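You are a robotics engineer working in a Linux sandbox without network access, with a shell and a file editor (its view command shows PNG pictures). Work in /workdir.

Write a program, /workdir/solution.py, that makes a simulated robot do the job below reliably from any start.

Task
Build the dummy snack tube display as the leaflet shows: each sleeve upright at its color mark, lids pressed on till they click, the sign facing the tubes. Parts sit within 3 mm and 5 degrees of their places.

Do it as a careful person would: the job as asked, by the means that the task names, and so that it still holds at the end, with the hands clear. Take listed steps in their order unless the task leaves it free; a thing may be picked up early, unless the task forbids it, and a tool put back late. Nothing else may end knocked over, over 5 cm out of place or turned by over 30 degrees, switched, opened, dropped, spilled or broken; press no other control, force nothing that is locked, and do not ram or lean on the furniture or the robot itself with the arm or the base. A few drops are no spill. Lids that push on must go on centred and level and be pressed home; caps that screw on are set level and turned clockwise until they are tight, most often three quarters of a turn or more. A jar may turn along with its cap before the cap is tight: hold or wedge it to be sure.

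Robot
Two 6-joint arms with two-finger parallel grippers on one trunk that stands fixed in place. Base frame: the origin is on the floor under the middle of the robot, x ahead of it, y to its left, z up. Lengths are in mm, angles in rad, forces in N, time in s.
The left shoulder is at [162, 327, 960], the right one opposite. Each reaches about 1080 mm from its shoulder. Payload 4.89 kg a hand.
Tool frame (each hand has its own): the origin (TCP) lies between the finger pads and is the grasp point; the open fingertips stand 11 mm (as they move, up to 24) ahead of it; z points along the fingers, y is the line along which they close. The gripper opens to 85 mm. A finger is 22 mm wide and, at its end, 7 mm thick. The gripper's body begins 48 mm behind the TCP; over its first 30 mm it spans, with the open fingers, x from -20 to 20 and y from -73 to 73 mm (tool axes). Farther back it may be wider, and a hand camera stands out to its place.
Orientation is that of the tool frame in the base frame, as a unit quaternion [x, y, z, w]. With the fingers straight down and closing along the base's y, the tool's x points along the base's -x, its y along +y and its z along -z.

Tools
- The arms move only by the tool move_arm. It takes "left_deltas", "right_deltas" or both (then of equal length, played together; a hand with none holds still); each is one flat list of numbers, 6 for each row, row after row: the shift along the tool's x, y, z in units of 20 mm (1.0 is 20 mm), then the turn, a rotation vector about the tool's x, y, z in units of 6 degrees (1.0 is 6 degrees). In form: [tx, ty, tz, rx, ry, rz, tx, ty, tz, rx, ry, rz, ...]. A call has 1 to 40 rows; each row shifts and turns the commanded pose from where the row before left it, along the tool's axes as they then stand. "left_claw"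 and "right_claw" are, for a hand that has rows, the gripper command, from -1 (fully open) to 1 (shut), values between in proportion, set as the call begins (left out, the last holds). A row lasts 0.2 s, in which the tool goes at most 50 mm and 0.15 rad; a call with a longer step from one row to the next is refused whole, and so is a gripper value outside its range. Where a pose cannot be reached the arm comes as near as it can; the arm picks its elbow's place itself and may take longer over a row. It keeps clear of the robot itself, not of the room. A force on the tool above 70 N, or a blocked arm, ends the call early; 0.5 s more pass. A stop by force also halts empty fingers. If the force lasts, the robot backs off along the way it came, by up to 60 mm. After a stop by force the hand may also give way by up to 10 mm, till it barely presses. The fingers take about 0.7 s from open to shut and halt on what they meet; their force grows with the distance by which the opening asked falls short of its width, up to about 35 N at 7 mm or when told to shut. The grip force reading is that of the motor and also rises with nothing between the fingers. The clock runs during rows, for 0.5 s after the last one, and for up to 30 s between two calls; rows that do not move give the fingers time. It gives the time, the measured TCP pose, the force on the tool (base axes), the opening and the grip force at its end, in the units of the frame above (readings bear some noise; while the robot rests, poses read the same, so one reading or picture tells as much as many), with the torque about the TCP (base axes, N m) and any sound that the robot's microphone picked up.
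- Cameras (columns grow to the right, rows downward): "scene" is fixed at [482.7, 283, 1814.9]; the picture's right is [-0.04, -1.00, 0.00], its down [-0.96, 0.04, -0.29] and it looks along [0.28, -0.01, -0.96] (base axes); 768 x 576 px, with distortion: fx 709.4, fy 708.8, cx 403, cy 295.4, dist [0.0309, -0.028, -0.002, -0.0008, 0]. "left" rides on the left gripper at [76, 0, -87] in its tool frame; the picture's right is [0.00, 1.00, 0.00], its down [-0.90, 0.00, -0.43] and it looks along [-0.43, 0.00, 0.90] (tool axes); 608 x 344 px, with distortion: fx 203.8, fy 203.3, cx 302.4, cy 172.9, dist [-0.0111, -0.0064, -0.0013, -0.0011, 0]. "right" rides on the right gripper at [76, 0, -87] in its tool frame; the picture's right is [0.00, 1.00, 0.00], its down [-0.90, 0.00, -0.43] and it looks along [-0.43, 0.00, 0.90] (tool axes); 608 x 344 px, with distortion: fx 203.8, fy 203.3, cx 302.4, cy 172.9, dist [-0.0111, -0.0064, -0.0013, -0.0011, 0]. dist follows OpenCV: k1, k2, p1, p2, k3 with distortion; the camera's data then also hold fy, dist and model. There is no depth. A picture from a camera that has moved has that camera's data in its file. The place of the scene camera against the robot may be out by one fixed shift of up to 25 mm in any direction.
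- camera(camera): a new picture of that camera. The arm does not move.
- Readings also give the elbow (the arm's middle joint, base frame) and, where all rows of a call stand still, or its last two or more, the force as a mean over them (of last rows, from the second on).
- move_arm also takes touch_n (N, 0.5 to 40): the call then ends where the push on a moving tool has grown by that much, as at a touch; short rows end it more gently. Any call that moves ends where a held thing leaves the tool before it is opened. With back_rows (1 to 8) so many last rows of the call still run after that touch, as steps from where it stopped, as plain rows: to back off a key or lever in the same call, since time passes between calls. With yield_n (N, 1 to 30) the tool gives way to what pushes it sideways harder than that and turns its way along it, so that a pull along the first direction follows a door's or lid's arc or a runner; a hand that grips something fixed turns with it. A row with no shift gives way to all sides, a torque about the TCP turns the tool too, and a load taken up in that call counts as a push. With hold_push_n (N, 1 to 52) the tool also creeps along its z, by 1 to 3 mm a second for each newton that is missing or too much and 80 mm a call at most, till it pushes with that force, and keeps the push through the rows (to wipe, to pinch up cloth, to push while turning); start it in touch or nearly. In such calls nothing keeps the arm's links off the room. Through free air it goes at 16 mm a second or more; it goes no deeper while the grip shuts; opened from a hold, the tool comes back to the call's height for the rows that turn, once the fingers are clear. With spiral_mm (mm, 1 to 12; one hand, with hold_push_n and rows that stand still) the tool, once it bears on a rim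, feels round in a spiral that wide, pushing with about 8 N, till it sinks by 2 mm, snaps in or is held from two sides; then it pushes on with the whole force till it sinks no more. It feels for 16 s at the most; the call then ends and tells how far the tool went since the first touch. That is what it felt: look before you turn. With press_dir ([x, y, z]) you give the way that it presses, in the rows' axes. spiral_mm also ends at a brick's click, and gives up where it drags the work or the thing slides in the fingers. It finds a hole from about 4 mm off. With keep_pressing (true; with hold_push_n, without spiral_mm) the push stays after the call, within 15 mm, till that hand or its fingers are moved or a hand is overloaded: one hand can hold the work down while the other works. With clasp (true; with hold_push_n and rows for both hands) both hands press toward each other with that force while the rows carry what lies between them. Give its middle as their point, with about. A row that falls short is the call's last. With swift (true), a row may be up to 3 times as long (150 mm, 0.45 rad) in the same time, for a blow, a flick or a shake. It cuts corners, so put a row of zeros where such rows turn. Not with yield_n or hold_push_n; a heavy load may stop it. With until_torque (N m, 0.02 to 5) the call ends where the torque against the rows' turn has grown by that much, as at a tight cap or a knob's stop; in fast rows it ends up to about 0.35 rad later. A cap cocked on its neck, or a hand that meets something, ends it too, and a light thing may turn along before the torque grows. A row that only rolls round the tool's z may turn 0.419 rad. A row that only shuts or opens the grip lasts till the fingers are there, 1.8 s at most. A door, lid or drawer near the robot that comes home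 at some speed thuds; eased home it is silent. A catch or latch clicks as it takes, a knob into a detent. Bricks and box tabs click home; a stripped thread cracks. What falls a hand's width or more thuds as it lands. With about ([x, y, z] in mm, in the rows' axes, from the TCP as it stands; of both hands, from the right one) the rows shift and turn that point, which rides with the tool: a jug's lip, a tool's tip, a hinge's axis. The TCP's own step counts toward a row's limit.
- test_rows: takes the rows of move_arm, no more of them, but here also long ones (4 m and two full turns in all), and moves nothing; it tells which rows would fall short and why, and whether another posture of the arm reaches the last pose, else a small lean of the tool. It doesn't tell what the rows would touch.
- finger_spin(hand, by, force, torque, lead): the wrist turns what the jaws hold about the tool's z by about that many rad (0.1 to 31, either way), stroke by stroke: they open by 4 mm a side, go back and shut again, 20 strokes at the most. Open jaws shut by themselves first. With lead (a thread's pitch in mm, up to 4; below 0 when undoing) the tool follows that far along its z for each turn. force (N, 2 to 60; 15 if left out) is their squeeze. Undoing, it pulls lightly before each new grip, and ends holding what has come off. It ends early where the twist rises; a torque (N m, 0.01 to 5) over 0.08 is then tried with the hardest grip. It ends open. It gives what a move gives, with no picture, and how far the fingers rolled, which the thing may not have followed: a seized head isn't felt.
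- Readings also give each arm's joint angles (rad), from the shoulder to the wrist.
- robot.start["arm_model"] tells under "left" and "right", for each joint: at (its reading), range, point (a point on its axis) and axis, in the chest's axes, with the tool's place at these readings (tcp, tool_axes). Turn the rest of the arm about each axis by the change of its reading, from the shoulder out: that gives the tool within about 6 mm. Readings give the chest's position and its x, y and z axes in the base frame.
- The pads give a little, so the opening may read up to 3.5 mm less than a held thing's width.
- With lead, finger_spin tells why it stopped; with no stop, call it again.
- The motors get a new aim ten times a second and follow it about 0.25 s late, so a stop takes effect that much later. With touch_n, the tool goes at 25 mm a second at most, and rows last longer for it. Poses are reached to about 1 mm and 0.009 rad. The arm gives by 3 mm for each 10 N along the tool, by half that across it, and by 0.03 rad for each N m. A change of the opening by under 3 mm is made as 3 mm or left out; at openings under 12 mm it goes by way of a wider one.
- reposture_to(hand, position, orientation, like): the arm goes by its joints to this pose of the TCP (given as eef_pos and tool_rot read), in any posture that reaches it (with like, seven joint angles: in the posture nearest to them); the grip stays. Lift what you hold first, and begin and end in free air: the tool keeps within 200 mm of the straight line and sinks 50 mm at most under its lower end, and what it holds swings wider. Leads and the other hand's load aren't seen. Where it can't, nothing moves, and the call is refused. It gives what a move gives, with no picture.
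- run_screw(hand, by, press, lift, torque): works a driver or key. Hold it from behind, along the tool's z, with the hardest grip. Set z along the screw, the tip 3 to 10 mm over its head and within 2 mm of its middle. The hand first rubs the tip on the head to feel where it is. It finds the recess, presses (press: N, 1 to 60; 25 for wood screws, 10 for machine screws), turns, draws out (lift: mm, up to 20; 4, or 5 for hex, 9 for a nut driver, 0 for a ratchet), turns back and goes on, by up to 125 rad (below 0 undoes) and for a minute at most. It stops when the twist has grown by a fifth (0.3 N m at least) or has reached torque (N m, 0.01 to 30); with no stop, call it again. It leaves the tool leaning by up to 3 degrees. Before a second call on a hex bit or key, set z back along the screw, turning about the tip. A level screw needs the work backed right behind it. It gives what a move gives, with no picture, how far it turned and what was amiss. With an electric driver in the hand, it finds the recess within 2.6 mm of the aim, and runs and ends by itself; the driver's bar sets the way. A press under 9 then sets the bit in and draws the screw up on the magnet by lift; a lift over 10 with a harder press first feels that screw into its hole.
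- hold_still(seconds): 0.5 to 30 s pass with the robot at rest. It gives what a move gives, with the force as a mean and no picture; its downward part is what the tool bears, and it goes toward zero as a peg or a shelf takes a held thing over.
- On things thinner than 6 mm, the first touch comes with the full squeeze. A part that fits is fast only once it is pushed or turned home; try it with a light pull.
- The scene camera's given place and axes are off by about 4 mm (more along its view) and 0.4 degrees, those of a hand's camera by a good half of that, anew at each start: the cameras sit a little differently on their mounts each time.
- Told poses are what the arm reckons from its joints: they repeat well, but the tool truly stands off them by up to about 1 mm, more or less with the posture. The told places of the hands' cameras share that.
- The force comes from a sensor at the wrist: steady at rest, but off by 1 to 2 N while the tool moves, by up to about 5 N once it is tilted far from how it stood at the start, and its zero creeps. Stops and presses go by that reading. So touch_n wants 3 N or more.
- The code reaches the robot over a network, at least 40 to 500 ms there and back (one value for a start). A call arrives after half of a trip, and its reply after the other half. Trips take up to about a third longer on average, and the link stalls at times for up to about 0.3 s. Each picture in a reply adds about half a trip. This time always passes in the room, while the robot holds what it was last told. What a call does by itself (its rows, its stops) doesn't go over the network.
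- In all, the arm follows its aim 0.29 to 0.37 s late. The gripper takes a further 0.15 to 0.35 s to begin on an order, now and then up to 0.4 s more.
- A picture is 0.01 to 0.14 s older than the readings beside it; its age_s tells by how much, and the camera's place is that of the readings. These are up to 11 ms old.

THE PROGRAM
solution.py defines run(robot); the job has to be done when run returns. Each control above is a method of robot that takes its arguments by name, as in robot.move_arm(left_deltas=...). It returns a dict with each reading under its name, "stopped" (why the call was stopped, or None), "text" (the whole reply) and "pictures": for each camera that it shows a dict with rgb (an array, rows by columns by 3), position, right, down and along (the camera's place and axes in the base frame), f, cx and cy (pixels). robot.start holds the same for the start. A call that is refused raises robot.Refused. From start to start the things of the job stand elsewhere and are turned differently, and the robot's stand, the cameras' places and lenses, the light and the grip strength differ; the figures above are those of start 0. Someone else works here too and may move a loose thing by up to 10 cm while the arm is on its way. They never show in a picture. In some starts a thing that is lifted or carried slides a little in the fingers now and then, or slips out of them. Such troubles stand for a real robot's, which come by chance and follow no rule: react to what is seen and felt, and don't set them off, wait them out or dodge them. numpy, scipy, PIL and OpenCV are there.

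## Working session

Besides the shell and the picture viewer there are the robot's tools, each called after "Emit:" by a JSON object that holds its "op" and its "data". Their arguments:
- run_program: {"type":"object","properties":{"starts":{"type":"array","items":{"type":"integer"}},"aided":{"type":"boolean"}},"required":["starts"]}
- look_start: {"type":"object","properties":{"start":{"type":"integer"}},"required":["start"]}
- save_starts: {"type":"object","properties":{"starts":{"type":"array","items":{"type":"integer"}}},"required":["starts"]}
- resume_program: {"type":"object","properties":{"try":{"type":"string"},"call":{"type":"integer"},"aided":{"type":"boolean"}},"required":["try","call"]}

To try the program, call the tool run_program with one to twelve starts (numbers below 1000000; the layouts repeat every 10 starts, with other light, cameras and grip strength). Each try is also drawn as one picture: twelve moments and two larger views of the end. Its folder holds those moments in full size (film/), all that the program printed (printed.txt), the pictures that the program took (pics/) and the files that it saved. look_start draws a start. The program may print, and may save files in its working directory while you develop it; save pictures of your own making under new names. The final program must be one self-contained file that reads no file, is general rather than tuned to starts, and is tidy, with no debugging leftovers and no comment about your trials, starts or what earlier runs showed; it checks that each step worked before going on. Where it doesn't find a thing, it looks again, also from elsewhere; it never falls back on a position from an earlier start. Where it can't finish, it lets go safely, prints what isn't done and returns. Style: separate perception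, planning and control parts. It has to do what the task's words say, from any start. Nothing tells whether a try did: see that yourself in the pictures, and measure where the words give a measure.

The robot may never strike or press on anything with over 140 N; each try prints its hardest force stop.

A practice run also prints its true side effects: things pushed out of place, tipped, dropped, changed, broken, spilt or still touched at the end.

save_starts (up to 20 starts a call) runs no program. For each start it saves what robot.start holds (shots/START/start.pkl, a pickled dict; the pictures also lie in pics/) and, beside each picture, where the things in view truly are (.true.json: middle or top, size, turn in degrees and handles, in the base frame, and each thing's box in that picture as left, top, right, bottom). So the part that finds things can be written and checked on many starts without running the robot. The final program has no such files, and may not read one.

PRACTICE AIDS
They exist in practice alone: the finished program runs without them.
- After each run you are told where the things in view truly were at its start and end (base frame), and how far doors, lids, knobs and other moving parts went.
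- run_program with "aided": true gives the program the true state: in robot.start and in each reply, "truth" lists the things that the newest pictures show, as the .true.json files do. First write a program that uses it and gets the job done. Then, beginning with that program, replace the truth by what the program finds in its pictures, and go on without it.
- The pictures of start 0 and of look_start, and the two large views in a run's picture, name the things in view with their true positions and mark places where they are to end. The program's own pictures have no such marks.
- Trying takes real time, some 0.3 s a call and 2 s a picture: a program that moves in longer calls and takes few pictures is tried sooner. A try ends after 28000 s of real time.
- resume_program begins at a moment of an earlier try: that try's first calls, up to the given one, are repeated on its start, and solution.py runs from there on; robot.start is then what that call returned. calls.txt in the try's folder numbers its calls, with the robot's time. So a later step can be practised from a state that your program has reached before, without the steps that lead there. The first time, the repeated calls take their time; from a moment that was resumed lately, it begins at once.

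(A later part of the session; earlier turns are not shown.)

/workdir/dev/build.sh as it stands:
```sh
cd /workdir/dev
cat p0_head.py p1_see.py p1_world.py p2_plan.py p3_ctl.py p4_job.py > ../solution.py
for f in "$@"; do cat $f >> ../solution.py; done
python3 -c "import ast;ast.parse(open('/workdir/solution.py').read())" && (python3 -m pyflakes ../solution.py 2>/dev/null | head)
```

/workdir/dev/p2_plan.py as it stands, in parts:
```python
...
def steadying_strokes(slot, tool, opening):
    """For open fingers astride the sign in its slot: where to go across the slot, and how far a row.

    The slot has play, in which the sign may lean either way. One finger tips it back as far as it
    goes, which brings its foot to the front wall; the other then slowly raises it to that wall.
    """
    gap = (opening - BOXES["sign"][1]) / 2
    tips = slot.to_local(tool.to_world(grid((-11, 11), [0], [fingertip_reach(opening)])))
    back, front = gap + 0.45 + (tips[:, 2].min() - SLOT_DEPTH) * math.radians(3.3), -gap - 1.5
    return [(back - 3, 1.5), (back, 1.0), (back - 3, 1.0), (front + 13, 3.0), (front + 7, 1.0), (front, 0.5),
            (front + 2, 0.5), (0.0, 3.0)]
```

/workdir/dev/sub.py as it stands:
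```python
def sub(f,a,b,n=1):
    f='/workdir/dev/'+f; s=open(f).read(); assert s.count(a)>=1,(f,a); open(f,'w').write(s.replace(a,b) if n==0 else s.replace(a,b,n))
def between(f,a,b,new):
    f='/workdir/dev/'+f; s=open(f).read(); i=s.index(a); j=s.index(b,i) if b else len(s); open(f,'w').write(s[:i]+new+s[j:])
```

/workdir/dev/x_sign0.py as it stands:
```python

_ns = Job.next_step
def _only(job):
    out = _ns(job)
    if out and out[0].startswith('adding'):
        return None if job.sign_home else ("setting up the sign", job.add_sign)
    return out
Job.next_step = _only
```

```bash
cd /workdir; ls runs/049_start216; for d in runs/041_* runs/048_*; do echo $d $(grep -h "true sign in slot" $d/trace.txt | tail -1) $(grep -h "sign_lean" $d/trace.txt | uniq | tr '\n' ' '); done; grep -n "steady_sign" -A1 runs/041_start65/trace.txt | cut -c1-190 | head -70
```

```text
calls.txt
film
film.png
log.pkl
pics
printed.txt
solution.py
steps.pkl
trace.txt
runs/041_start60 true sign in slot [-0.5 -2. 0. ] tilt 1 sign_lean -2.0 foot [-0.3 0.8 0.5]
runs/041_start61 true sign in slot [-0.4 -1.4 0. ] tilt 1 sign_lean -1.0 foot [-0.7 0.7 0. ]
runs/041_start62 true sign in slot [ 0. -1. 0.] tilt 1 sign_lean -1.3 foot [-0.6 0.4 0.4]
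runs/041_start63 true sign in slot [ 0.2 -1. 0. ] tilt 1 sign_lean -1.2 foot [0.1 0.4 0.6]
runs/041_start64 true sign in slot [ 0.9 -1.1 0. ] tilt 1 sign_lean -0.9 foot [ 0.6 0.4 -0. ]
runs/041_start65 true sign in slot [-0.6 -1.6 0. ] tilt 1 sign_lean -1.6 foot [-0.7 -1.5 -0.3]
runs/041_start66 true sign in slot [-0.6 -1.9 0. ] tilt 1 sign_lean -2.2 foot [-0.2 1.3 1. ]
runs/041_start67 true sign in slot [-0.3 -0.7 0. ] tilt 1 sign_lean -1.0 foot [-1.3 0.6 -0.2]
runs/041_start68 true sign in slot [ 0.2 -0.8 0. ] tilt 1 sign_lean -1.1 foot [0.9 0.3 0.2]
runs/041_start69 true sign in slot [-0.3 -1.8 0. ] tilt 1 sign_lean -1.4 foot [0.2 0.1 0.4]
runs/048_start23 true sign in slot [ 0.2 -2. 0. ] tilt 1 sign_lean -1.5 foot [-0.1 1. -0.1]
runs/048_start30 true sign in slot [-0.4 -1. 0. ] tilt 1 sign_lean -1.2 foot [-0.4 0.2 0.3]
runs/048_start34 true sign in slot [ 0.5 -2. 0. ] tilt 1 sign_lean -1.1 foot [ 0.3 0.1 -0.8]
runs/048_start67 true sign in slot [ 1.8 -1.4 0. ] tilt 1 sign_lean -1.1 foot [ 0.5 0.3 -0. ]
444: . 632.1 add_sign/steady_sign l n3 open=24 p[739.8 324.9 918.2] e[ 0.6 -0.3 -0.3] r[-1  6  1] F[ 0.8 -0.4  1.3] T[ 9 13  3] w24.0/0.0  
445: # 108 left add_sign/steady_sign cpu 82
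446-   true sign in slot [-0.5  2.   0. ] tilt 2
447: . 636.1 add_sign/steady_sign l n13  p[731.7 312.1 918.4] e[0.  0.6 0.1] r[-1  5  1] F[0.8 0.2 0.9] T[ 0 15 -2] w24.0/0.1  
448: # 109 left add_sign/steady_sign cpu 82
449-   true sign in slot [-0.5  2.   0. ] tilt 2
450: . 638.8 add_sign/steady_sign l n6  p[729.7 309.  918.6] e[-0.1 -0.2  0.2] r[-1  2 -1] F[1.6 0.8 1.3] T[ 5 11  2] w24.0/0.8  
451: # 110 left add_sign/steady_sign cpu 82
452-   true sign in slot [-0.7  4.2  0. ] tilt 3
453: . 641.4 add_sign/steady_sign l n6  p[731.6 311.4 918. ] e[ 0.4 -0.4 -0.4] r[1 5 2] F[ 0.6 -0.2  1.7] T[ 9 13  3] w24.0/0.1  
454: # 111 left add_sign/steady_sign cpu 82
455-   true sign in slot [-0.2  3.3  0. ] tilt 3
456: . 644.2 add_sign/steady_sign l n7  p[738.9 324.3 918.6] e[-0.2  0.4  0.3] r[-1  3  1] F[ 0.9 -0.5  1.4] T[ 9 16  3] w24.0/0.0  
457: # 112 left add_sign/steady_sign cpu 82
458-   true sign in slot [-0.2  3.3  0. ] tilt 3
459: . 647.3 add_sign/steady_sign l n8  p[741.5 328.3 918. ] e[-0.4 -1.  -0.2] r[0 3 0] F[ 0.8 -0.6  1.5] T[14 14  3] w24.0/0.0  
460: # 113 left add_sign/steady_sign cpu 82
461-   true sign in slot [-0.2  3.3  0. ] tilt 2
462: . 652.3 add_sign/steady_sign l n18  p[746.  335.9 918.4] e[0.1 0.8 0.1] r[0 2 0] F[ 0.8 -0.5  0.9] T[10 12  1] w24.0/0.0  
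463: # 114 left add_sign/steady_sign cpu 82
464-   true sign in slot [-0.6 -1.6  0. ] tilt 1
465: . 655.4 add_sign/steady_sign l n8  p[744.6 333.9 918.6] e[-0.   0.4  0.1] r[0 2 0] F[ 0.9 -0.2  0.9] T[ 6 14  3] w24.0/0.1  
466: # 115 left add_sign/steady_sign cpu 82
467-   true sign in slot [-0.6 -1.6  0. ] tilt 1
468: . 658.1 add_sign/steady_sign l n6  p[739.1 324.7 918. ] e[-0.1 -0.3 -0.2] r[0 1 0] F[ 0.9 -0.2  1.3] T[ 7 17  1] w24.0/0.1  
469: . 660.2 add_sign/steady_sign l n6  p[732.1 328.9 967.5] e[-0.3 -0.5 -0. ] r[0 1 0] F[ 0.8 -0.4  1.1] T[ 7 14  2] w24.0/0.0  
470- . 668.3 add_sign/park r n36 open=85 p[ 372.1 -633.9 1099.4] e[-1.5  0.5 -0.7] r[-2 -1 -2] F[ 0.9 -0.1  0.7] T[ 4 14  1] w85.1/0.1  
--
498: . 710.8 add_sign/steady_sign l n3 open=24 p[738.4 326.1 918.7] e[ 0.1  0.6 -0.1] r[-3  4 -2] F[ 1.  -0.1  1.6] T[ 6 17  3] w24.0/0.0  
499: # 122 left add_sign/steady_sign cpu 84
500-   true sign in slot [-0.6 -1.6  0. ] tilt 1
501: . 714.9 add_sign/steady_sign l n13  p[729.6 312.1 919.5] e[-0.4 -0.5  0.3] r[-3  1 -2] F[ 1.1 -0.4  1.9] T[10 20  2] w24.0/0.1  
502: # 123 left add_sign/steady_sign cpu 84
503-   true sign in slot [-0.2  3.3  0. ] tilt 3
504: . 717.3 add_sign/steady_sign l n5  p[728.6 310.3 919.1] e[0.1 0.2 0. ] r[-3 -1 -2] F[1.4 0.3 1.7] T[ 8 16  1] w24.0/1.3  
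505: # 124 left add_sign/steady_sign cpu 84
506-   true sign in slot [-0.7  4.2  0. ] tilt 3
507: . 719.8 add_sign/steady_sign l n5  p[729.6 312.  919.4] e[-0.3 -0.7  0. ] r[-1  3 -2] F[1.2 0.1 1.7] T[ 5 20  2] w24.0/0.1  
508: # 125 left add_sign/steady_sign cpu 84
509-   true sign in slot [-0.2  3.3  0. ] tilt 3
510: . 722.8 add_sign/steady_sign l n8  p[738.  324.7 919. ] e[ 0.4 -0.1 -0.5] r[-2  1 -2] F[ 0.7 -0.4  1.5] T[ 6 12  1] w24.0/0.1  
511: # 126 left add_sign/steady_sign cpu 84
512-   true sign in slot [-0.2  3.3  0. ] tilt 3
513: . 725.9 add_sign/steady_sign l n8  p[741.1 329.9 919.1] e[0.1 0.1 0.2] r[-1  1 -1] F[ 0.7 -0.8  1.4] T[13 12  0] w24.0/0.3  
514: # 127 left add_sign/steady_sign cpu 84
515-   true sign in slot [-0.5  2.   0. ] tilt 2
516: . 730.5 add_sign/steady_sign l n16  p[744.8 335.4 919.3] e[ 0.  -0.3  0.1] r[-1  1 -1] F[ 1.  -0.1  1.5] T[ 6 16  2] w24.0/0.1  
517: # 128 left add_sign/steady_sign cpu 84
518-   true sign in slot [-0.6 -1.6  0. ] tilt 0
519: . 733.1 add_sign/steady_sign l n6  p[743.7 334.7 919.3] e[-0.2  0.8  0.1] r[-1  0 -1] F[ 0.7 -0.1  1.5] T[ 5 13  0] w24.0/0.0  
520: # 129 left add_sign/steady_sign cpu 84
521-   true sign in slot [-0.1 -2.5  0. ] tilt 1
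522: . 735.8 add_sign/steady_sign l n6  p[738.4 324.9 918.8] e[ 0.1 -0.6 -0.2] r[-1  0 -1] F[ 0.8 -0.2  1.8] T[ 7 16  2] w24.0/0.0  
523: . 737.9 add_sign/steady_sign l n6  p[731.2 329.3 968.3] e[ 0.2 -1.   0.1] r[-1  0 -1] F[0.8 0.  1.3] T[ 5 14  1] w24.0/0.1  
524- . 741.9 inspect_sign/look_at l n15  p[800.3 453.4 938. ] e[ 0.1 -0.3  0.1] r[ 2 -1  5] F[1.5 0.7 2.6] T[ 35   9 -16] w24.0/0.0  
--
581: . 819.4 add_sign/steady_sign l n3 open=24 p[742.1 323.1 917.5] e[ 0.2 -0.3 -0.9] r[0 4 4] F[-0.3  0.   1. ] T[-1 -7  1] w24.0/0.1  
582: # 143 left add_sign/steady_sign cpu 93
583-   true sign in slot [-0.7  4.2  0. ] tilt 3
584: . 823.4 add_sign/steady_sign l n13  p[734.  310.  918.4] e[0.2 0.1 0.5] r[2 3 3] F[-0.1  0.3  0.6] T[-2 -3  1] w24.0/0.0  
585: # 144 left add_sign/steady_sign cpu 93
586-   true sign in slot [-0.7  4.2  0. ] tilt 3
587: . 826.1 add_sign/steady_sign l n6  p[732.8 308.  918.4] e[0.6 0.6 0.2] r[1 3 2] F[0.  1.1 1.1] T[-3 -6  2] w24.0/0.3  
588: # 145 left add_sign/steady_sign cpu 93
589-   true sign in slot [-0.7  4.2  0. ] tilt 3
590: . 828.5 add_sign/steady_sign l n5  p[732.9 309.4 918.4] e[-1.2 -0.4  0.1] r[1 2 2] F[0.1 0.8 0.8] T[-10  -1   3] w24.0/0.0  
591: # 146 left add_sign/steady_sign cpu 94
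592-   true sign in slot [-0.7  4.2  0. ] tilt 3
593: . 831.4 add_sign/steady_sign l n7  p[741.6 322.5 917.7] e[ 0.5  0.3 -0.6] r[1 2 1] F[-0.2  0.   0.8] T[-1 -6 -1] w24.0/0.1  
594: # 147 left add_sign/steady_sign cpu 94
```

```bash
cd /workdir/dev; python3 - <<'E'
from sub import *
sub('p2_plan.py', "-gap - 1.5", "-gap - 0.6")
E
sh build.sh dbg.py x_sign0.py
```

```text
(no output)
```

Emit:
{"op": "run_program", "data": {"starts": [220,221,222,223,225,226,227,228], "aided": true}}

```text
start 220: the program ran to its end; ended at 300 s after 108 calls; force stops 0; side effects: none; picture: runs/050_start220/film.png
truly, at the start (base frame, mm): display stand middle [809.0, 293.0, 751.0], turned -88.0 degrees; ballast weight middle [704.0, 99.0, 754.0], turned -179.0 degrees; wooden core middle [752.0, 489.0, 781.0], turned -59.0 degrees; green sleeve middle [754.0, 579.0, 783.0], turned 65.0 degrees; ballast weight middle [944.0, 350.0, 754.0], turned -56.0 degrees; wooden core middle [664.0, 391.0, 781.0], turned 46.0 degrees; pink sleeve middle [843.0, 582.0, 783.0], turned 11.0 degrees; ballast weight middle [680.0, 253.0, 754.0], turned 141.0 degrees; wooden core middle [870.0, 480.0, 781.0], turned 95.0 degrees; blue sleeve middle [668.0, 620.0, 783.0], turned -111.0 degrees; display sign middle [830.0, -108.0, 835.0], turned -162.0 degrees; tube lid middle [673.0, -7.0, 747.0], turned 149.0 degrees; tube lid middle [857.0, 92.0, 747.0], turned 74.0 degrees; tube lid middle [975.0, 64.0, 747.0], turned 166.0 degrees; sign rest middle [829.0, -105.0, 750.0], turned -72.0 degrees
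truly, at the end (base frame, mm): display stand middle [809.0, 293.0, 751.0], turned -88.0 degrees; ballast weight middle [704.0, 99.0, 754.0], turned -179.0 degrees; wooden core middle [752.0, 489.0, 781.0], turned -59.0 degrees; green sleeve middle [754.0, 579.0, 783.0], turned 65.0 degrees; ballast weight middle [944.0, 350.0, 754.0], turned -56.0 degrees; wooden core middle [664.0, 391.0, 781.0], turned 46.0 degrees; pink sleeve middle [843.0, 582.0, 783.0], turned 11.0 degrees; ballast weight middle [680.0, 253.0, 754.0], turned 141.0 degrees; wooden core middle [870.0, 480.0, 781.0], turned 95.0 degrees; blue sleeve middle [668.0, 620.0, 783.0], turned -111.0 degrees; display sign middle [855.0, 295.0, 836.0], turned -88.0 degrees; tube lid middle [673.0, -7.0, 747.0], turned 149.0 degrees; tube lid middle [857.0, 92.0, 747.0], turned 74.0 degrees; tube lid middle [975.0, 64.0, 747.0], turned 166.0 degrees
Not done: weight 1, weight 2, weight 3, core 1, core 2, core 3, sleeve 1, sleeve 2, sleeve 3, lid 1, lid 2, lid 3, the press on lid 1, the press on lid 2, the press on lid 3.
t=299 cpu=27 pics=45

start 221: the program ran to its end; ended at 964 s after 661 calls; force stops 0; side effects: none; picture: runs/050_start221/film.png
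truly, at the start (base frame, mm): display stand middle [766.0, 323.0, 751.0], turned 139.0 degrees; ballast weight middle [652.0, 117.0, 754.0], turned -93.0 degrees; wooden core middle [744.0, 671.0, 781.0], turned 74.0 degrees; green sleeve middle [775.0, 570.0, 783.0], turned 13.0 degrees; ballast weight middle [967.0, 257.0, 754.0], turned 4.0 degrees; wooden core middle [856.0, 672.0, 781.0], turned 107.0 degrees; pink sleeve middle [954.0, 567.0, 783.0], turned 56.0 degrees; ballast weight middle [981.0, 132.0, 754.0], turned 146.0 degrees; wooden core middle [981.0, 396.0, 781.0], turned 44.0 degrees; blue sleeve middle [690.0, 515.0, 783.0], turned 151.0 degrees; display sign middle [877.0, -129.0, 835.0], turned -172.0 degrees; tube lid middle [745.0, -54.0, 747.0], turned 19.0 degrees; tube lid middle [800.0, 105.0, 747.0], turned -21.0 degrees; tube lid middle [882.0, 6.0, 747.0], turned -92.0 degrees
truly, at the end (base frame, mm): display stand middle [774.0, 335.0, 751.0], turned 133.0 degrees; ballast weight middle [766.0, 143.0, 754.0], turned -149.0 degrees; wooden core middle [744.0, 671.0, 781.0], turned 74.0 degrees; green sleeve middle [775.0, 570.0, 783.0], turned 13.0 degrees; ballast weight middle [967.0, 257.0, 754.0], turned 4.0 degrees; wooden core middle [856.0, 672.0, 781.0], turned 107.0 degrees; pink sleeve middle [954.0, 567.0, 783.0], turned 56.0 degrees; ballast weight middle [981.0, 132.0, 754.0], turned 146.0 degrees; wooden core middle [981.0, 396.0, 781.0], turned 44.0 degrees; blue sleeve middle [690.0, 515.0, 783.0], turned 151.0 degrees; display sign middle [760.0, 341.0, 764.0], turned 132.0 degrees; tube lid middle [745.0, -54.0, 747.0], turned 19.0 degrees; tube lid middle [821.0, 134.0, 747.0], turned -24.0 degrees; tube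 lid middle [846.0, 82.0, 747.0], turned -120.0 degrees
setting up the sign: the sign doesn't find the slot
setting up the sign: the sign doesn't find the slot
setting up the sign: the sign doesn't find the slot
setting up the sign: the sign doesn't find the slot
setting up the sign: the sign doesn't find the slot
setting up the sign: the sign doesn't find the slot
setting up the sign: the sign doesn't find the slot
setting up the sign: the sign doesn't find the slot
setting up the sign: the sign doesn't find the slot
setting up the sign: the sign doesn't find the slot
Not done: weight 1, weight 2, weight 3, core 1, core 2, core 3, sleeve 1, sleeve 2, sleeve 3, lid 1, lid 2, lid 3, the press on lid 1, the press on lid 2, the press on lid 3, the sign.
t=964 cpu=48 pics=261

start 222: the program ran to its end; ended at 271 s after 132 calls; force stops 0; side effects: none; picture: runs/050_start222/film.png
truly, at the start (base frame, mm): display stand middle [820.0, 306.0, 751.0], turned -90.0 degrees; ballast weight middle [956.0, 229.0, 754.0], turned 6.0 degrees; wooden core middle [711.0, 684.0, 781.0], turned 75.0 degrees; green sleeve middle [788.0, 551.0, 783.0], turned -105.0 degrees; ballast weight middle [670.0, 169.0, 754.0], turned -35.0 degrees; wooden core middle [972.0, 438.0, 781.0], turned -61.0 degrees; pink sleeve middle [967.0, 556.0, 783.0], turned -126.0 degrees; ballast weight middle [924.0, 116.0, 754.0], turned 13.0 degrees; wooden core middle [710.0, 444.0, 781.0], turned 36.0 degrees; blue sleeve middle [678.0, 566.0, 783.0], turned 159.0 degrees; display sign middle [772.0, -129.0, 835.0], turned -150.0 degrees; tube lid middle [667.0, -6.0, 747.0], turned 3.0 degrees; tube lid middle [771.0, 86.0, 747.0], turned -99.0 degrees; tube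 lid middle [933.0, -35.0, 747.0], turned 97.0 degrees; sign rest middle [771.0, -127.0, 750.0], turned -60.0 degrees
truly, at the end (base frame, mm): display stand middle [820.0, 306.0, 751.0], turned -90.0 degrees; ballast weight middle [956.0, 229.0, 754.0], turned 6.0 degrees; wooden core middle [711.0, 684.0, 781.0], turned 75.0 degrees; green sleeve middle [788.0, 551.0, 783.0], turned -105.0 degrees; ballast weight middle [670.0, 169.0, 754.0], turned -35.0 degrees; wooden core middle [972.0, 438.0, 781.0], turned -61.0 degrees; pink sleeve middle [967.0, 556.0, 783.0], turned -126.0 degrees; ballast weight middle [924.0, 116.0, 754.0], turned 13.0 degrees; wooden core middle [710.0, 444.0, 781.0], turned 36.0 degrees; blue sleeve middle [678.0, 566.0, 783.0], turned 159.0 degrees; display sign middle [865.0, 306.0, 836.0], turned -90.0 degrees; tube lid middle [667.0, -6.0, 747.0], turned 3.0 degrees; tube lid middle [771.0, 86.0, 747.0], turned -99.0 degrees; tube lid middle [933.0, -35.0, 747.0], turned 97.0 degrees
Not done: weight 1, weight 2, weight 3, core 1, core 2, core 3, sleeve 1, sleeve 2, sleeve 3, lid 1, lid 2, lid 3, the press on lid 1, the press on lid 2, the press on lid 3.
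t=271 cpu=25 pics=56

start 223: the program ran to its end; ended at 262 s after 103 calls; force stops 0; side effects: none; picture: runs/050_start223/film.png
truly, at the start (base frame, mm): display stand middle [851.0, 446.0, 751.0], turned -91.0 degrees; ballast weight middle [656.0, 307.0, 754.0], turned 160.0 degrees; wooden core middle [972.0, 466.0, 781.0], turned 116.0 degrees; green sleeve middle [710.0, 441.0, 783.0], turned 141.0 degrees; ballast weight middle [756.0, 173.0, 754.0], turned -173.0 degrees; wooden core middle [973.0, 265.0, 781.0], turned -42.0 degrees; pink sleeve middle [856.0, 688.0, 783.0], turned -175.0 degrees; ballast weight middle [909.0, 168.0, 754.0], turned 94.0 degrees; wooden core middle [986.0, 665.0, 781.0], turned -162.0 degrees; blue sleeve middle [690.0, 585.0, 783.0], turned -99.0 degrees; display sign middle [796.0, -123.0, 835.0], turned -146.0 degrees; tube lid middle [700.0, 14.0, 747.0], turned -34.0 degrees; tube lid middle [823.0, 87.0, 747.0], turned -166.0 degrees; tube lid middle [998.0, 71.0, 747.0], turned 53.0 degrees; sign rest middle [795.0, -120.0, 750.0], turned -56.0 degrees
truly, at the end (base frame, mm): display stand middle [851.0, 446.0, 751.0], turned -91.0 degrees; ballast weight middle [656.0, 307.0, 754.0], turned 160.0 degrees; wooden core middle [972.0, 466.0, 781.0], turned 116.0 degrees; green sleeve middle [710.0, 441.0, 783.0], turned 141.0 degrees; ballast weight middle [756.0, 173.0, 754.0], turned -173.0 degrees; wooden core middle [973.0, 265.0, 781.0], turned -42.0 degrees; pink sleeve middle [856.0, 688.0, 783.0], turned -175.0 degrees; ballast weight middle [909.0, 168.0, 754.0], turned 94.0 degrees; wooden core middle [986.0, 665.0, 781.0], turned -162.0 degrees; blue sleeve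 middle [690.0, 585.0, 783.0], turned -99.0 degrees; display sign middle [896.0, 445.0, 836.0], turned -91.0 degrees; tube lid middle [700.0, 14.0, 747.0], turned -34.0 degrees; tube lid middle [823.0, 87.0, 747.0], turned -166.0 degrees; tube lid middle [998.0, 71.0, 747.0], turned 53.0 degrees
Not done: weight 1, weight 2, weight 3, core 1, core 2, core 3, sleeve 1, sleeve 2, sleeve 3, lid 1, lid 2, lid 3, the press on lid 1, the press on lid 2, the press on lid 3.
t=262 cpu=34 pics=45

start 225: the program ran to its end; ended at 210 s after 83 calls; force stops 0; side effects: none; picture: runs/050_start225/film.png
truly, at the start (base frame, mm): display stand middle [824.0, 327.0, 751.0], turned 148.0 degrees; ballast weight middle [671.0, 128.0, 754.0], turned -96.0 degrees; wooden core middle [762.0, 520.0, 781.0], turned 113.0 degrees; green sleeve middle [760.0, 611.0, 783.0], turned 25.0 degrees; ballast weight middle [800.0, 138.0, 754.0], turned -56.0 degrees; wooden core middle [990.0, 556.0, 781.0], turned -38.0 degrees; pink sleeve middle [869.0, 545.0, 783.0], turned -87.0 degrees; ballast weight middle [968.0, 114.0, 754.0], turned -166.0 degrees; wooden core middle [829.0, 688.0, 781.0], turned 178.0 degrees; blue sleeve middle [687.0, 717.0, 783.0], turned -11.0 degrees; display sign middle [825.0, -119.0, 835.0], turned -164.0 degrees; tube lid middle [700.0, -27.0, 747.0], turned -20.0 degrees; tube lid middle [864.0, 47.0, 747.0], turned 97.0 degrees; tube lid middle [973.0, -12.0, 747.0], turned 40.0 degrees
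truly, at the end (base frame, mm): display stand middle [824.0, 327.0, 751.0], turned 148.0 degrees; ballast weight middle [671.0, 128.0, 754.0], turned -96.0 degrees; wooden core middle [762.0, 520.0, 781.0], turned 113.0 degrees; green sleeve middle [760.0, 611.0, 783.0], turned 25.0 degrees; ballast weight middle [800.0, 138.0, 754.0], turned -56.0 degrees; wooden core middle [990.0, 556.0, 781.0], turned -38.0 degrees; pink sleeve middle [869.0, 545.0, 783.0], turned -87.0 degrees; ballast weight middle [968.0, 114.0, 754.0], turned -166.0 degrees; wooden core middle [829.0, 688.0, 781.0], turned 178.0 degrees; blue sleeve middle [687.0, 717.0, 783.0], turned -11.0 degrees; display sign middle [800.0, 288.0, 836.0], turned 148.0 degrees; tube lid middle [700.0, -27.0, 747.0], turned -20.0 degrees; tube lid middle [864.0, 47.0, 747.0], turned 97.0 degrees; tube lid middle [973.0, -12.0, 747.0], turned 40.0 degrees
Not done: weight 1, weight 2, weight 3, core 1, core 2, core 3, sleeve 1, sleeve 2, sleeve 3, lid 1, lid 2, lid 3, the press on lid 1, the press on lid 2, the press on lid 3.
t=210 cpu=29 pics=34

start 226: the program ran to its end; ended at 228 s after 83 calls; force stops 0; side effects: none; picture: runs/050_start226/film.png
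truly, at the start (base frame, mm): display stand middle [811.0, 315.0, 751.0], turned -96.0 degrees; ballast weight middle [741.0, 103.0, 754.0], turned 85.0 degrees; wooden core middle [688.0, 439.0, 781.0], turned 8.0 degrees; green sleeve middle [883.0, 671.0, 783.0], turned 86.0 degrees; ballast weight middle [668.0, 287.0, 754.0], turned -87.0 degrees; wooden core middle [787.0, 562.0, 781.0], turned -103.0 degrees; pink sleeve middle [869.0, 553.0, 783.0], turned 1.0 degrees; ballast weight middle [951.0, 268.0, 754.0], turned -89.0 degrees; wooden core middle [970.0, 517.0, 781.0], turned -147.0 degrees; blue sleeve middle [687.0, 550.0, 783.0], turned -56.0 degrees; display sign middle [775.0, -130.0, 835.0], turned 157.0 degrees; tube lid middle [678.0, -18.0, 747.0], turned 162.0 degrees; tube lid middle [805.0, 21.0, 747.0], turned -95.0 degrees; tube lid middle [913.0, 104.0, 747.0], turned -164.0 degrees; sign rest middle [776.0, -128.0, 750.0], turned -113.0 degrees
truly, at the end (base frame, mm): display stand middle [811.0, 315.0, 751.0], turned -96.0 degrees; ballast weight middle [741.0, 103.0, 754.0], turned 85.0 degrees; wooden core middle [688.0, 439.0, 781.0], turned 8.0 degrees; green sleeve middle [883.0, 671.0, 783.0], turned 86.0 degrees; ballast weight middle [668.0, 287.0, 754.0], turned -87.0 degrees; wooden core middle [787.0, 562.0, 781.0], turned -103.0 degrees; pink sleeve middle [869.0, 553.0, 783.0], turned 1.0 degrees; ballast weight middle [951.0, 268.0, 754.0], turned -89.0 degrees; wooden core middle [970.0, 517.0, 781.0], turned -147.0 degrees; blue sleeve middle [687.0, 550.0, 783.0], turned -56.0 degrees; display sign middle [855.0, 311.0, 836.0], turned -96.0 degrees; tube lid middle [678.0, -18.0, 747.0], turned 162.0 degrees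; tube lid middle [805.0, 21.0, 747.0], turned -95.0 degrees; tube lid middle [913.0, 104.0, 747.0], turned -164.0 degrees
Not done: weight 1, weight 2, weight 3, core 1, core 2, core 3, sleeve 1, sleeve 2, sleeve 3, lid 1, lid 2, lid 3, the press on lid 1, the press on lid 2, the press on lid 3.
t=228 cpu=28 pics=34

start 227: the program ran to its end; ended at 953 s after 152 calls; force stops 0; side effects: none; picture: runs/050_start227/film.png
truly, at the start (base frame, mm): display stand middle [849.0, -453.0, 751.0], turned -98.0 degrees; ballast weight middle [751.0, -673.0, 754.0], turned 38.0 degrees; wooden core middle [608.0, -425.0, 781.0], turned 50.0 degrees; green sleeve middle [1053.0, -161.0, 783.0], turned 81.0 degrees; ballast weight middle [709.0, -306.0, 754.0], turned -92.0 degrees; wooden core middle [789.0, -208.0, 781.0], turned 12.0 degrees; pink sleeve middle [938.0, -234.0, 783.0], turned -98.0 degrees; ballast weight middle [475.0, -781.0, 754.0], turned -132.0 degrees; wooden core middle [1079.0, -256.0, 781.0], turned 105.0 degrees; blue sleeve middle [890.0, -134.0, 783.0], turned -68.0 degrees; display sign middle [510.0, -690.0, 835.0], turned 137.0 degrees; tube lid middle [542.0, -522.0, 747.0], turned -70.0 degrees; tube lid middle [632.0, -603.0, 747.0], turned 138.0 degrees; tube lid middle [786.0, -767.0, 747.0], turned 162.0 degrees; sign rest middle [512.0, -687.0, 750.0], turned -133.0 degrees
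truly, at the end (base frame, mm): display stand middle [849.0, -453.0, 751.0], turned -98.0 degrees; ballast weight middle [751.0, -673.0, 754.0], turned 38.0 degrees; wooden core middle [608.0, -425.0, 781.0], turned 50.0 degrees; green sleeve middle [1053.0, -161.0, 783.0], turned 81.0 degrees; ballast weight middle [709.0, -306.0, 754.0], turned -92.0 degrees; wooden core middle [789.0, -208.0, 781.0], turned 12.0 degrees; pink sleeve middle [938.0, -234.0, 783.0], turned -98.0 degrees; ballast weight middle [475.0, -781.0, 754.0], turned -132.0 degrees; wooden core middle [1079.0, -256.0, 781.0], turned 105.0 degrees; blue sleeve middle [890.0, -134.0, 783.0], turned -68.0 degrees; display sign middle [510.0, -690.0, 835.0], turned 137.0 degrees; tube lid middle [542.0, -522.0, 747.0], turned -70.0 degrees; tube lid middle [632.0, -603.0, 747.0], turned 138.0 degrees; tube lid middle [786.0, -767.0, 747.0], turned 162.0 degrees; sign rest middle [512.0, -687.0, 750.0], turned -133.0 degrees; mold panel middle [316.0, -911.0, 773.0], turned -45.0 degrees
Not done: weight 1, weight 2, weight 3, core 1, core 2, core 3, sleeve 1, sleeve 2, sleeve 3, lid 1, lid 2, lid 3, the press on lid 1, the press on lid 2, the press on lid 3, the sign.
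t=952 cpu=846 pics=67

start 228: the program ran to its end; ended at 209 s after 85 calls; force stops 0; side effects: none; picture: runs/050_start228/film.png
truly, at the start (base frame, mm): display stand middle [752.0, -418.0, 751.0], turned -133.0 degrees; ballast weight middle [657.0, -275.0, 754.0], turned -65.0 degrees; wooden core middle [823.0, -139.0, 781.0], turned 82.0 degrees; green sleeve middle [900.0, -195.0, 783.0], turned -89.0 degrees; ballast weight middle [617.0, -358.0, 754.0], turned -62.0 degrees; wooden core middle [867.0, -456.0, 781.0], turned 143.0 degrees; pink sleeve middle [926.0, -300.0, 783.0], turned 150.0 degrees; ballast weight middle [684.0, -633.0, 754.0], turned -21.0 degrees; wooden core middle [995.0, -360.0, 781.0], turned -9.0 degrees; blue sleeve middle [1014.0, -103.0, 783.0], turned -94.0 degrees; display sign middle [447.0, -695.0, 835.0], turned 126.0 degrees; tube lid middle [468.0, -528.0, 747.0], turned 131.0 degrees; tube lid middle [530.0, -457.0, 747.0], turned 41.0 degrees; tube lid middle [592.0, -703.0, 747.0], turned -92.0 degrees; sign rest middle [449.0, -693.0, 750.0], turned -144.0 degrees
truly, at the end (base frame, mm): display stand middle [752.0, -418.0, 751.0], turned -133.0 degrees; ballast weight middle [657.0, -275.0, 754.0], turned -65.0 degrees; wooden core middle [823.0, -139.0, 781.0], turned 82.0 degrees; green sleeve middle [900.0, -195.0, 783.0], turned -89.0 degrees; ballast weight middle [617.0, -358.0, 754.0], turned -62.0 degrees; wooden core middle [867.0, -456.0, 781.0], turned 143.0 degrees; pink sleeve middle [926.0, -300.0, 783.0], turned 150.0 degrees; ballast weight middle [684.0, -633.0, 754.0], turned -21.0 degrees; wooden core middle [995.0, -360.0, 781.0], turned -9.0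 degrees; blue sleeve middle [1014.0, -103.0, 783.0], turned -94.0 degrees; display sign middle [785.0, -449.0, 836.0], turned -133.0 degrees; tube lid middle [468.0, -528.0, 747.0], turned 131.0 degrees; tube lid middle [530.0, -457.0, 747.0], turned 41.0 degrees; tube lid middle [592.0, -703.0, 747.0], turned -92.0 degrees; sign rest middle [449.0, -693.0, 750.0], turned -144.0 degrees; mold panel middle [281.0, -876.0, 773.0], turned -45.0 degrees
Not done: weight 1, weight 2, weight 3, core 1, core 2, core 3, sleeve 1, sleeve 2, sleeve 3, lid 1, lid 2, lid 3, the press on lid 1, the press on lid 2, the press on lid 3.
t=208 cpu=30 pics=34
```

```bash
cd /workdir; cut -c1-220 runs/050_start221/trace.txt | head -150
```

```text
--- step 0 call 0: finding the stand
 . 2.1 get_bearings/park l n6 open=85 p[ 373.6  634.4 1100.1] e[-0.   0.   0.1] r[ 0 -2  0] F[1. 0. 0.]  w85.2/0.1  
 . 8.5 get_bearings/park r n27 open=85 p[ 373.2 -634.1 1101.3] e[-0.4  0.7  1.3] r[0 0 0] F[1.  0.3 0.5]  w85.2/0.0  
 # 0 scene try_step/get_bearings cpu 0
   survey st(762,321) le(1114,369,t30) re(868,-127) si(868,-127) li(795,104) li(738,-54) li(875,6) slp(949,560) slg(773,564) we(647,117) co(742,665) co(975,391) slb(688,511) we(973,130) co(853,664) we(960,253) (16s)
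 . 30.3 get_bearings/look_at l n19  p[754.7 322.4 972.3] e[-0.7  0.2 -0.3] r[2 4 0] F[0.8 0.9 0.7]  w85.2/0.0  
 # 1 left get_bearings/look_at cpu 17
   measure_stand True [768.3 323.9 740. ] 138.85 err[2.3 0.9 0.5] tilt 0 (2s)
   register True [4.7 3.3 9.3]
 . 34.9 views_of_stand/look_at l n4  p[779.4 322.  928.4] e[ 0.4 -0.   0.6] r[ 1  2 -1] F[0.8 0.3 0.6]  w85.2/0.0  
 # 2 left views_of_stand/look_at cpu 19
 . 37.3 views_of_stand/look_at l n4  p[765.9 324.5 885.6] e[-0.   0.2 -0.5] r[ 3 -1 -1] F[1.5 0.6 1. ]  w85.2/0.1  
 # 3 left views_of_stand/look_at cpu 19
 . 40.9 views_of_stand/look_at l n8  p[785.9 302.8 865. ] e[ 0.2 -0.4  0.1] r[-3  2 -1] F[0.6 0.5 0. ]  w85.2/0.1  
 # 4 left views_of_stand/look_at cpu 19
 . 44.3 views_of_stand/look_at l n9  p[765.  308.7 908.4] e[-0.6  0.3 -0. ] r[-4 -5 -4] F[ 0.6 -0.1  0. ]  w85.2/0.1  
 # 5 left views_of_stand/look_at cpu 19
 . 47.8 views_of_stand/look_at l n9  p[747.7 311.7 874.4] e[ 0.6 -0.  -0.1] r[-3 -1 -2] F[0.8 0.6 0.2]  w85.2/0.1  
 # 6 left views_of_stand/look_at cpu 19
 . 53.9 views_of_stand/look_at l n22  p[834.4 312.5 865.8] e[-0.4  0.3 -0.2] r[ 5 -3 -4] F[-0.5 -0.3 -0.2]  w85.2/0.1  
 # 7 left views_of_stand/look_at cpu 19
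 . 58.7 views_of_stand/look_at l n15  p[779.6 390.3 866.4] e[-0.4 -0.1  0.3] r[ 1  2 -1] F[ 0.1 -0.2  0.5]  w85.2/0.1  
 # 8 left views_of_stand/look_at cpu 19
 . 61.6 views_of_stand/look_at l n6  p[771.1 339.7 909.1] e[0.  0.2 0.7] r[-1 -2 -3] F[0.7 0.7 0.2]  w85.2/0.0  
 # 9 left views_of_stand/look_at cpu 20
   calibrate_hand True n8 z740.5 [-1.5  0.3 -1. ]
   register True [3.2 2.1 9.7]
   read_marks ['green', 'pink', 'blue']
 . 69.3 views_of_stand/park l n19 open=85 p[ 373.7  633.  1100. ] e[ 0.1 -1.3  0. ] r[-1 -2 -1] F[ 0.6  0.3 -0.1]  w85.2/0.0  
 . 78.4 views_of_stand/look_at r n40  p[724.6 272.7 937.3] e[0.2 1.  1.9] r[ 0 -2 -5] F[ 0.6 -1.2  0.9]  w85.2/0.1  
 . 79.6 views_of_stand/look_at r n1  p[724.8 272.6 937.6] e[0.4 0.9 2.2] r[ 2 -3 -5] F[ 0.3 -1.6  0.4]  w85.2/0.0  
 # 10 right views_of_stand/look_at cpu 22
 . 86.0 views_of_stand/look_at r n24  p[694.6 295.9 931.3] e[-0.  -0.3  0.5] r[-1  1  1] F[ 0.3 -1.1  0.3]  w85.2/0.0  
 # 11 right views_of_stand/look_at cpu 22
 . 95.7 views_of_stand/look_at r n40  p[747.9 246.4 930.6] e[-5.8 -0.3 -0.3] r[ -5  -4 246] F[-0.1 -0.1  1.1]  w85.2/0.0  
 . 97.5 views_of_stand/look_at r n4  p[753.5 246.2 930.5] e[-0.2 -0.5 -0.4] r[ 5 -2 -4] F[1.  0.  0.2]  w85.2/0.1  
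 # 12 right views_of_stand/look_at cpu 22
   calibrate_hand True n3 z740.5 [-1.   1.6 -1.1]
--- step 1 call 30: adding a weight
 . 107.4 fetch_sign/park r n40 open=85 p[ 374.7 -634.9 1099. ] e[ 1.1 -0.1 -1. ] r[-5 -2  3] F[ 0.9 -0.8  0.4] T[11 14 -2] w85.2/0.0  
 . 108.7 fetch_sign/park r n1 open=85 p[ 374.9 -634.8 1099. ] e[ 1.3 -0.  -1. ] r[-5  0  3] F[ 1.2 -1.   0.4] T[13 17 -1] w85.2/0.1  
 . 117.0 inspect_sign/look_at l n34  p[ 842.3  -66.9 1014.4] e[ 1.  -1.  -0.9] r[-1 -5  0] F[1.4 1.  1.3] T[ -6  22 -11] w85.2/0.1  
 # 13 left inspect_sign/look_at cpu 23
 . 120.2 inspect_sign/look_at l n7  p[877.2 -21.1 998.1] e[-0.4  0.7  0.8] r[-3 -2  1] F[0.6 0.4 1.8] T[11  5 -6] w85.2/0.1  
 # 14 left inspect_sign/look_at cpu 23
   measure_sign True [ 877.1 -130.6  836.3] yaw -172.1 tilt 1.8 err[ 0.1 -1.6  1.3] tilt 2
 . 125.9 fetch_sign/grip_sign l n16 open=40 p[ 787.9 -148.2  969.3] e[ 0.9 -0.8 -0.2] r[ 0 -2  0] F[1.3 0.8 0.1] T[-11  18  -3] w40.4/0.0  
 # 15 left fetch_sign/grip_sign cpu 24
   measure_sign True [ 877.  -130.5  836.5] yaw -172.0 tilt 1.6 err[ 0.  -1.5  1.5] tilt 2
 . 130.3 fetch_sign/grip_sign l n4 touch=6 p[ 804.8 -143.1  918.1] e[-0.2 -0.2  0.1] r[1 3 2] F[1.3 1.4 0.5] T[-21  20  -5] w40.4/0.0  
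 # 16 left fetch_sign/grip_sign cpu 24
 . 132.3 fetch_sign/grip_sign l n2  p[ 805.6 -142.3  918.3] e[0.6 0.6 0.3] r[1 1 0] F[1.5 0.8 0.6] T[-13  24  -2] w40.4/0.0  
 . 134.6 fetch_sign/grip_sign l n3 open=0 p[ 805.6 -142.4  918.3] e[0.6 0.5 0.3] r[ 0 -1 -2] F[1.4 0.7 0.6] T[-17  20  -5] w2.8/33.5  
 # 17 left fetch_sign/grip_sign cpu 24
 . 137.4 fetch_sign/carry l n4  p[ 805.4 -142.3  942.4] e[-0.3  0.2  0.3] r[1 1 0] F[ 1.   1.6 -0.4] T[-21   8  -8] w3.2/21.3  
 . 146.4 fetch_sign/carry l n40  p[724.7 250.7 949.9] e[ 49.9 -90.7   2.2] r[   10   -11 -1207] F[-0.8 -1.3  0. ] T[-33  24 -10] w3.2/33.5  
 . 150.0 fetch_sign/carry l n13  p[673.6 340.9 947.3] e[-1.2 -0.5 -0.4] r[1 1 0] F[ 1.5 -0.1  0.9] T[-37  43 -12] w3.6/34.4  
 . 158.3 measure_sign_in_hand/look_at r n36  p[ 644.1  177.2 1010.4] e[-0.1  0.  -0.9] r[-5 -1  1] F[ 0.2 -0.6  1.1] T[0 8 7] w85.2/0.0  
 # 18 right measure_sign_in_hand/look_at cpu 25
   true sign in slot [11.   9.9  9. ] tilt 6
   register False [ 0.6 -0.7  2. ]
 # 19 left insert_sign/line_up_sign cpu 25
   true sign in slot [11.   9.9  9. ] tilt 6
   measure_stand True [768.1 322.3 740.9] 139.26 err[ 2.1 -0.7  1.4] tilt 0
 . 161.5 insert_sign/line_up_sign l n4  p[676.5 340.6 940.1] e[0.  0.4 0. ] r[ 3  3 -4] F[ 0.1 -0.3  1.9] T[-19  52  -5] w3.6/33.6  
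 # 20 left insert_sign/line_up_sign cpu 25
   true sign in slot [8.8 9.3 1. ] tilt 7
   measure_stand True [767.9 321.9 740.6] 139.24 err[ 1.9 -1.1  1.1] tilt 0
 . 164.0 add_sign/insert_sign l n10 touch=3 p[675.5 339.4 938.2] e[-1.2 -0.5  8.6] r[ 1 -1  0] F[1.1 0.  1.6] T[-21  44  -8] w3.6/34.5 TOUCH 
 . 165.6 add_sign/insert_sign l n3  p[675.7 339.7 939.4] e[ 0.2  0.3 -0.3] r[0 1 0] F[0.5 0.3 0.6] T[-25  47  -9] w3.6/33.6  
 # 21 left insert_sign/line_up_sign cpu 25
   true sign in slot [ 8.2 10.1  1. ] tilt 7
   measure_stand True [768.  322.4 740.8] 139.18 err[ 2.  -1.6  1.3] tilt 0
 . 168.2 add_sign/insert_sign l n10 touch=3 p[675.7 339.7 938.2] e[-0.4 -0.3  8.7] r[ 4  1 -1] F[0.6 0.3 2.1] T[-22  46  -9] w3.6/34.2 TOUCH 
 . 169.9 add_sign/insert_sign l n3  p[676.1 339.8 940.1] e[0.4 0.1 0.3] r[ 3 -2 -1] F[0.2 0.4 1.6] T[-26  41  -8] w3.6/34.4  
 # 22 left insert_sign/line_up_sign cpu 25
   true sign in slot [ 8.2 10.1  1. ] tilt 6
   measure_stand True [767.9 322.6 740.9] 139.06 err[ 1.9 -1.4  1.4] tilt 0
 . 172.1 insert_sign/line_up_sign l n3  p[676.5 341.8 939.4] e[-0.1  0.6 -0.6] r[-2  2 -2] F[ 0.3 -0.6  1.1] T[-33  37  -5] w3.6/34.0  
 # 23 left insert_sign/line_up_sign cpu 25
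   true sign in slot [ 8.2 10.1  1. ] tilt 7
   measure_stand True [767.8 322.5 740.8] 139.00 err[ 1.8 -1.5  1.3] tilt 0
 . 174.7 add_sign/insert_sign l n10 touch=3 p[676.5 341.  938.6] e[-0.1 -0.6  8.9] r[ 3 -1  0] F[0.9 0.3 1.8] T[-24  45 -11] w3.6/34.5 TOUCH 
 . 176.3 add_sign/insert_sign l n3  p[677.  341.2 939.6] e[ 0.5  0.2 -0.4] r[ 1  0 -1] F[0.7 0.  0. ] T[-25  45  -9] w3.6/33.8  
 . 177.9 measure_sign_in_hand/look_at r n3  p[ 644.4  176.8 1011.6] e[-0.4 -0.4  0.1] r[-6 -1  0] F[ 0.4 -1.   0.7] T[7 5 9] w85.2/0.1  
 # 24 right measure_sign_in_hand/look_at cpu 25
   true sign in slot [8.8 9.3 1. ] tilt 7
   register False [ 0.6 -0.7  2. ]
 # 25 left insert_sign/line_up_sign cpu 26
   true sign in slot [8.8 9.3 1. ] tilt 7
   measure_stand True [768.4 322.8 740.7] 138.96 err[ 2.4 -1.2  1.2] tilt 0
 . 180.9 insert_sign/line_up_sign l n3  p[676.5 340.3 939.6] e[ 0.1 -0.2 -0.3] r[ 4  2 -3] F[0.5 0.7 1.3] T[-21  49 -12] w3.6/34.5  
 # 26 left insert_sign/line_up_sign cpu 26
   true sign in slot [ 8.2 10.1  0. ] tilt 6
   measure_stand True [768.3 322.7 740.7] 139.03 err[ 2.3 -1.3  1.2] tilt 0
 . 183.5 add_sign/insert_sign l n10 touch=3 p[676.2 339.6 938.4] e[-0.3 -0.4  8.9] r[ 2  0 -1] F[1.1 1.1 1.8] T[-34  44 -14] w3.6/34.0 TOUCH 
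 . 185.1 add_sign/insert_sign l n3  p[676.3 340.2 939.5] e[ 0.1  0.6 -0.4] r[1 0 1] F[0.8 0.4 0.6] T[-26  48 -11] w3.6/34.2  
 # 27 left insert_sign/line_up_sign cpu 26
   true sign in slot [ 8.2 10.1  0. ] tilt 6
   measure_stand True [768.4 322.9 740.8] 138.90 err[ 2.4 -1.1  1.3] tilt 0
 . 187.3 insert_sign/line_up_sign l n3  p[677.7 342.5 940.2] e[0.1 0.3 0.2] r[-3  2 -2] F[ 0.2 -0.5  1.5] T[-31  39  -6] w3.6/34.2  
 # 28 left insert_sign/line_up_sign cpu 26
   true sign in slot [8.8 9.3 1. ] tilt 7
   measure_stand True [768.7 322.9 740.7] 138.76 err[ 1.7 -1.1  1.2] tilt 0
 . 189.6 insert_sign/line_up_sign l n3  p[677.7 342.1 939.7] e[-0.3 -0.7 -0.1] r[1 1 0] F[ 0.2 -0.2  1.3] T[-27  37  -6] w3.6/33.8  
 # 29 left insert_sign/line_up_sign cpu 26
   true sign in slot [ 8.2 10.1  1. ] tilt 7
   measure_stand True [768.7 322.8 740.8] 138.76 err[ 1.7 -2.2  1.3] tilt 0
 . 191.9 insert_sign/line_up_sign l n3  p[678.5 342.8 939.6] e[ 0.5  0.2 -0.3] r[-2  1 -3] F[0.4 0.  1.3] T[-31  47  -9] w3.6/34.5  
 . 193.8 add_sign/insert_sign l n10 touch=3 p[677.9 343.  938.1] e[-0.1  0.4  8.2] r[0 0 0] F[1.  0.  1.8] T[-26  44 -10] w3.6/34.5 TOUCH 
 . 195.5 add_sign/insert_sign l n3  p[678.8 342.7 939.8] e[ 0.9 -0.3 -0.1] r[ 1 -1  0] F[ 0.1 -0.1  0.2] T[-23  48  -9] w3.6/34.4  
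 # 30 left insert_sign/line_up_sign cpu 26
   true sign in slot [7.9 9.5 1. ] tilt 7
   measure_stand True [768.9 323.2 740.7] 138.78 err[ 1.9 -1.8  1.2] tilt 0
 . 197.8 insert_sign/line_up_sign l n3  p[676.3 341.  940.1] e[-0.4  0.2  0.2] r[ 0 -1 -2] F[1.1 0.4 0.3] T[-28  37 -11] w3.6/34.1  
 # 31 left insert_sign/line_up_sign cpu 26
   true sign in slot [ 7.2 10.2  1. ] tilt 6
   measure_stand True [768.8 323.2 740.8] 138.70 err[ 1.8 -1.8  1.3] tilt 0
 . 200.3 add_sign/insert_sign l n10 touch=3 p[676.  340.5 938.4] e[-0.1 -0.3  8.3] r[ 0 -1  1] F[0.6 0.1 1.9] T[-19  40  -8] w3.6/34.3 TOUCH 
 . 201.9 add_sign/insert_sign l n3  p[676.7 340.9 939.5] e[ 0.7  0.4 -0.4] r[1 1 1] F[ 0.4 -0.2  0.9] T[-17  52  -9] w3.6/34.1  
 . 203.5 measure_sign_in_hand/look_at r n3  p[ 645.6  178.  1011.1] e[ 0.   0.  -0.4] r[-6 -1  0] F[ 0.6 -1.2  0.9] T[ 8 10 12] w85.2/0.0  
 # 32 right measure_sign_in_hand/look_at cpu 26
   true sign in slot [ 7.2 10.2  1. ] tilt 6
   register False [ 0.6 -0.7  2. ]
 # 33 left insert_sign/line_up_sign cpu 26
   true sign in slot [ 7.2 10.2  1. ] tilt 6
   measure_stand True [769.1 323.1 740.9] 138.72 err[ 2.1 -1.9  1.4] tilt 0
 . 206.5 insert_sign/line_up_sign l n3  p[678.2 342.9 939.9] e[-0.6 -0.3 -0.2] r[0 3 0] F[0.7 0.2 0.8] T[-31  55 -12] w3.6/34.4  
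 # 34 left insert_sign/line_up_sign cpu 26
   true sign in slot [7.9 9.5 0. ] tilt 7
   measure_stand True [768.5 323.  741. ] 138.68 err[ 1.5 -2.   1.5] tilt 0
 . 208.9 insert_sign/line_up_sign l n3  p[679.  343.2 940.6] e[ 0.4 -0.1  0.4] r[ 1 -1  0] F[0.2 0.1 1. ] T[-25  49  -9] w3.6/34.4  
 # 35 left insert_sign/line_up_sign cpu 27
   true sign in slot [7.1 8.8 1. ] tilt 7
   measure_stand True [769.  323.7 741. ] 138.50 err[ 2.  -1.3  1.5] tilt 0
 . 211.3 add_sign/insert_sign l n10 touch=3 p[678.2 343.8 938.4] e[-1.  -0.5  7.8] r[-1 -1  0] F[0.5 0.9 2. ] T[-35  41 -11] w3.6/34.5 TOUCH 
 . 212.9 add_sign/insert_sign l n3  p[678.9 344.6 940.2] e[0.7 0.8 0. ] r[-2  2 -1] F[ 0.1 -0.1  0.3] T[-24  45  -7] w3.6/34.2  
 # 36 left insert_sign/line_up_sign cpu 27
   true sign in slot [7.8 8.1 1. ] tilt 7
   measure_stand True [769.3 323.9 741. ] 138.32 err[ 2.3 -1.1  1.5] tilt 0
 . 215.1 insert_sign/line_up_sign l n3  p[677.  341.8 939.9] e[ 0.1 -0.1 -0.3] r[ 2 -2 -1] F[1.7 1.1 1.6] T[-32  51 -16] w3.6/34.4  
 # 37 left insert_sign/line_up_sign cpu 27
   true sign in slot [7.9 9.5 1. ] tilt 6
   measure_stand True [769.1 324.1 741. ] 138.33 err[ 2.1 -0.9  1.5] tilt 0
 . 217.4 add_sign/insert_sign l n10 touch=3 p[676.4 341.6 938.7] e[ 0.2 -0.4  8.8] r[ 2 -2  0] F[0.8 0.9 2.6] T[-25  41 -12] w3.6/33.8 TOUCH 
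 . 219.0 add_sign/insert_sign l n3  p[676.6 342.  939.8] e[ 0.2  0.4 -0.3] r[-2 -1  1] F[0.3 0.3 0.6] T[-33  40  -9] w3.6/34.3  
 # 38 left insert_sign/line_up_sign cpu 27
   true sign in slot [8.5 8.7 0. ] tilt 6
   measure_stand True [769.2 324.  741.1] 138.28 err[ 2.2 -1.   1.6] tilt 0
 . 221.2 insert_sign/line_up_sign l n3  p[678.9 345.2 940.7] e[-0.5 -0.4  0.5] r[-3  0  0] F[ 0.3 -0.1  0.7] T[-34  39  -9] w3.6/34.1  
```

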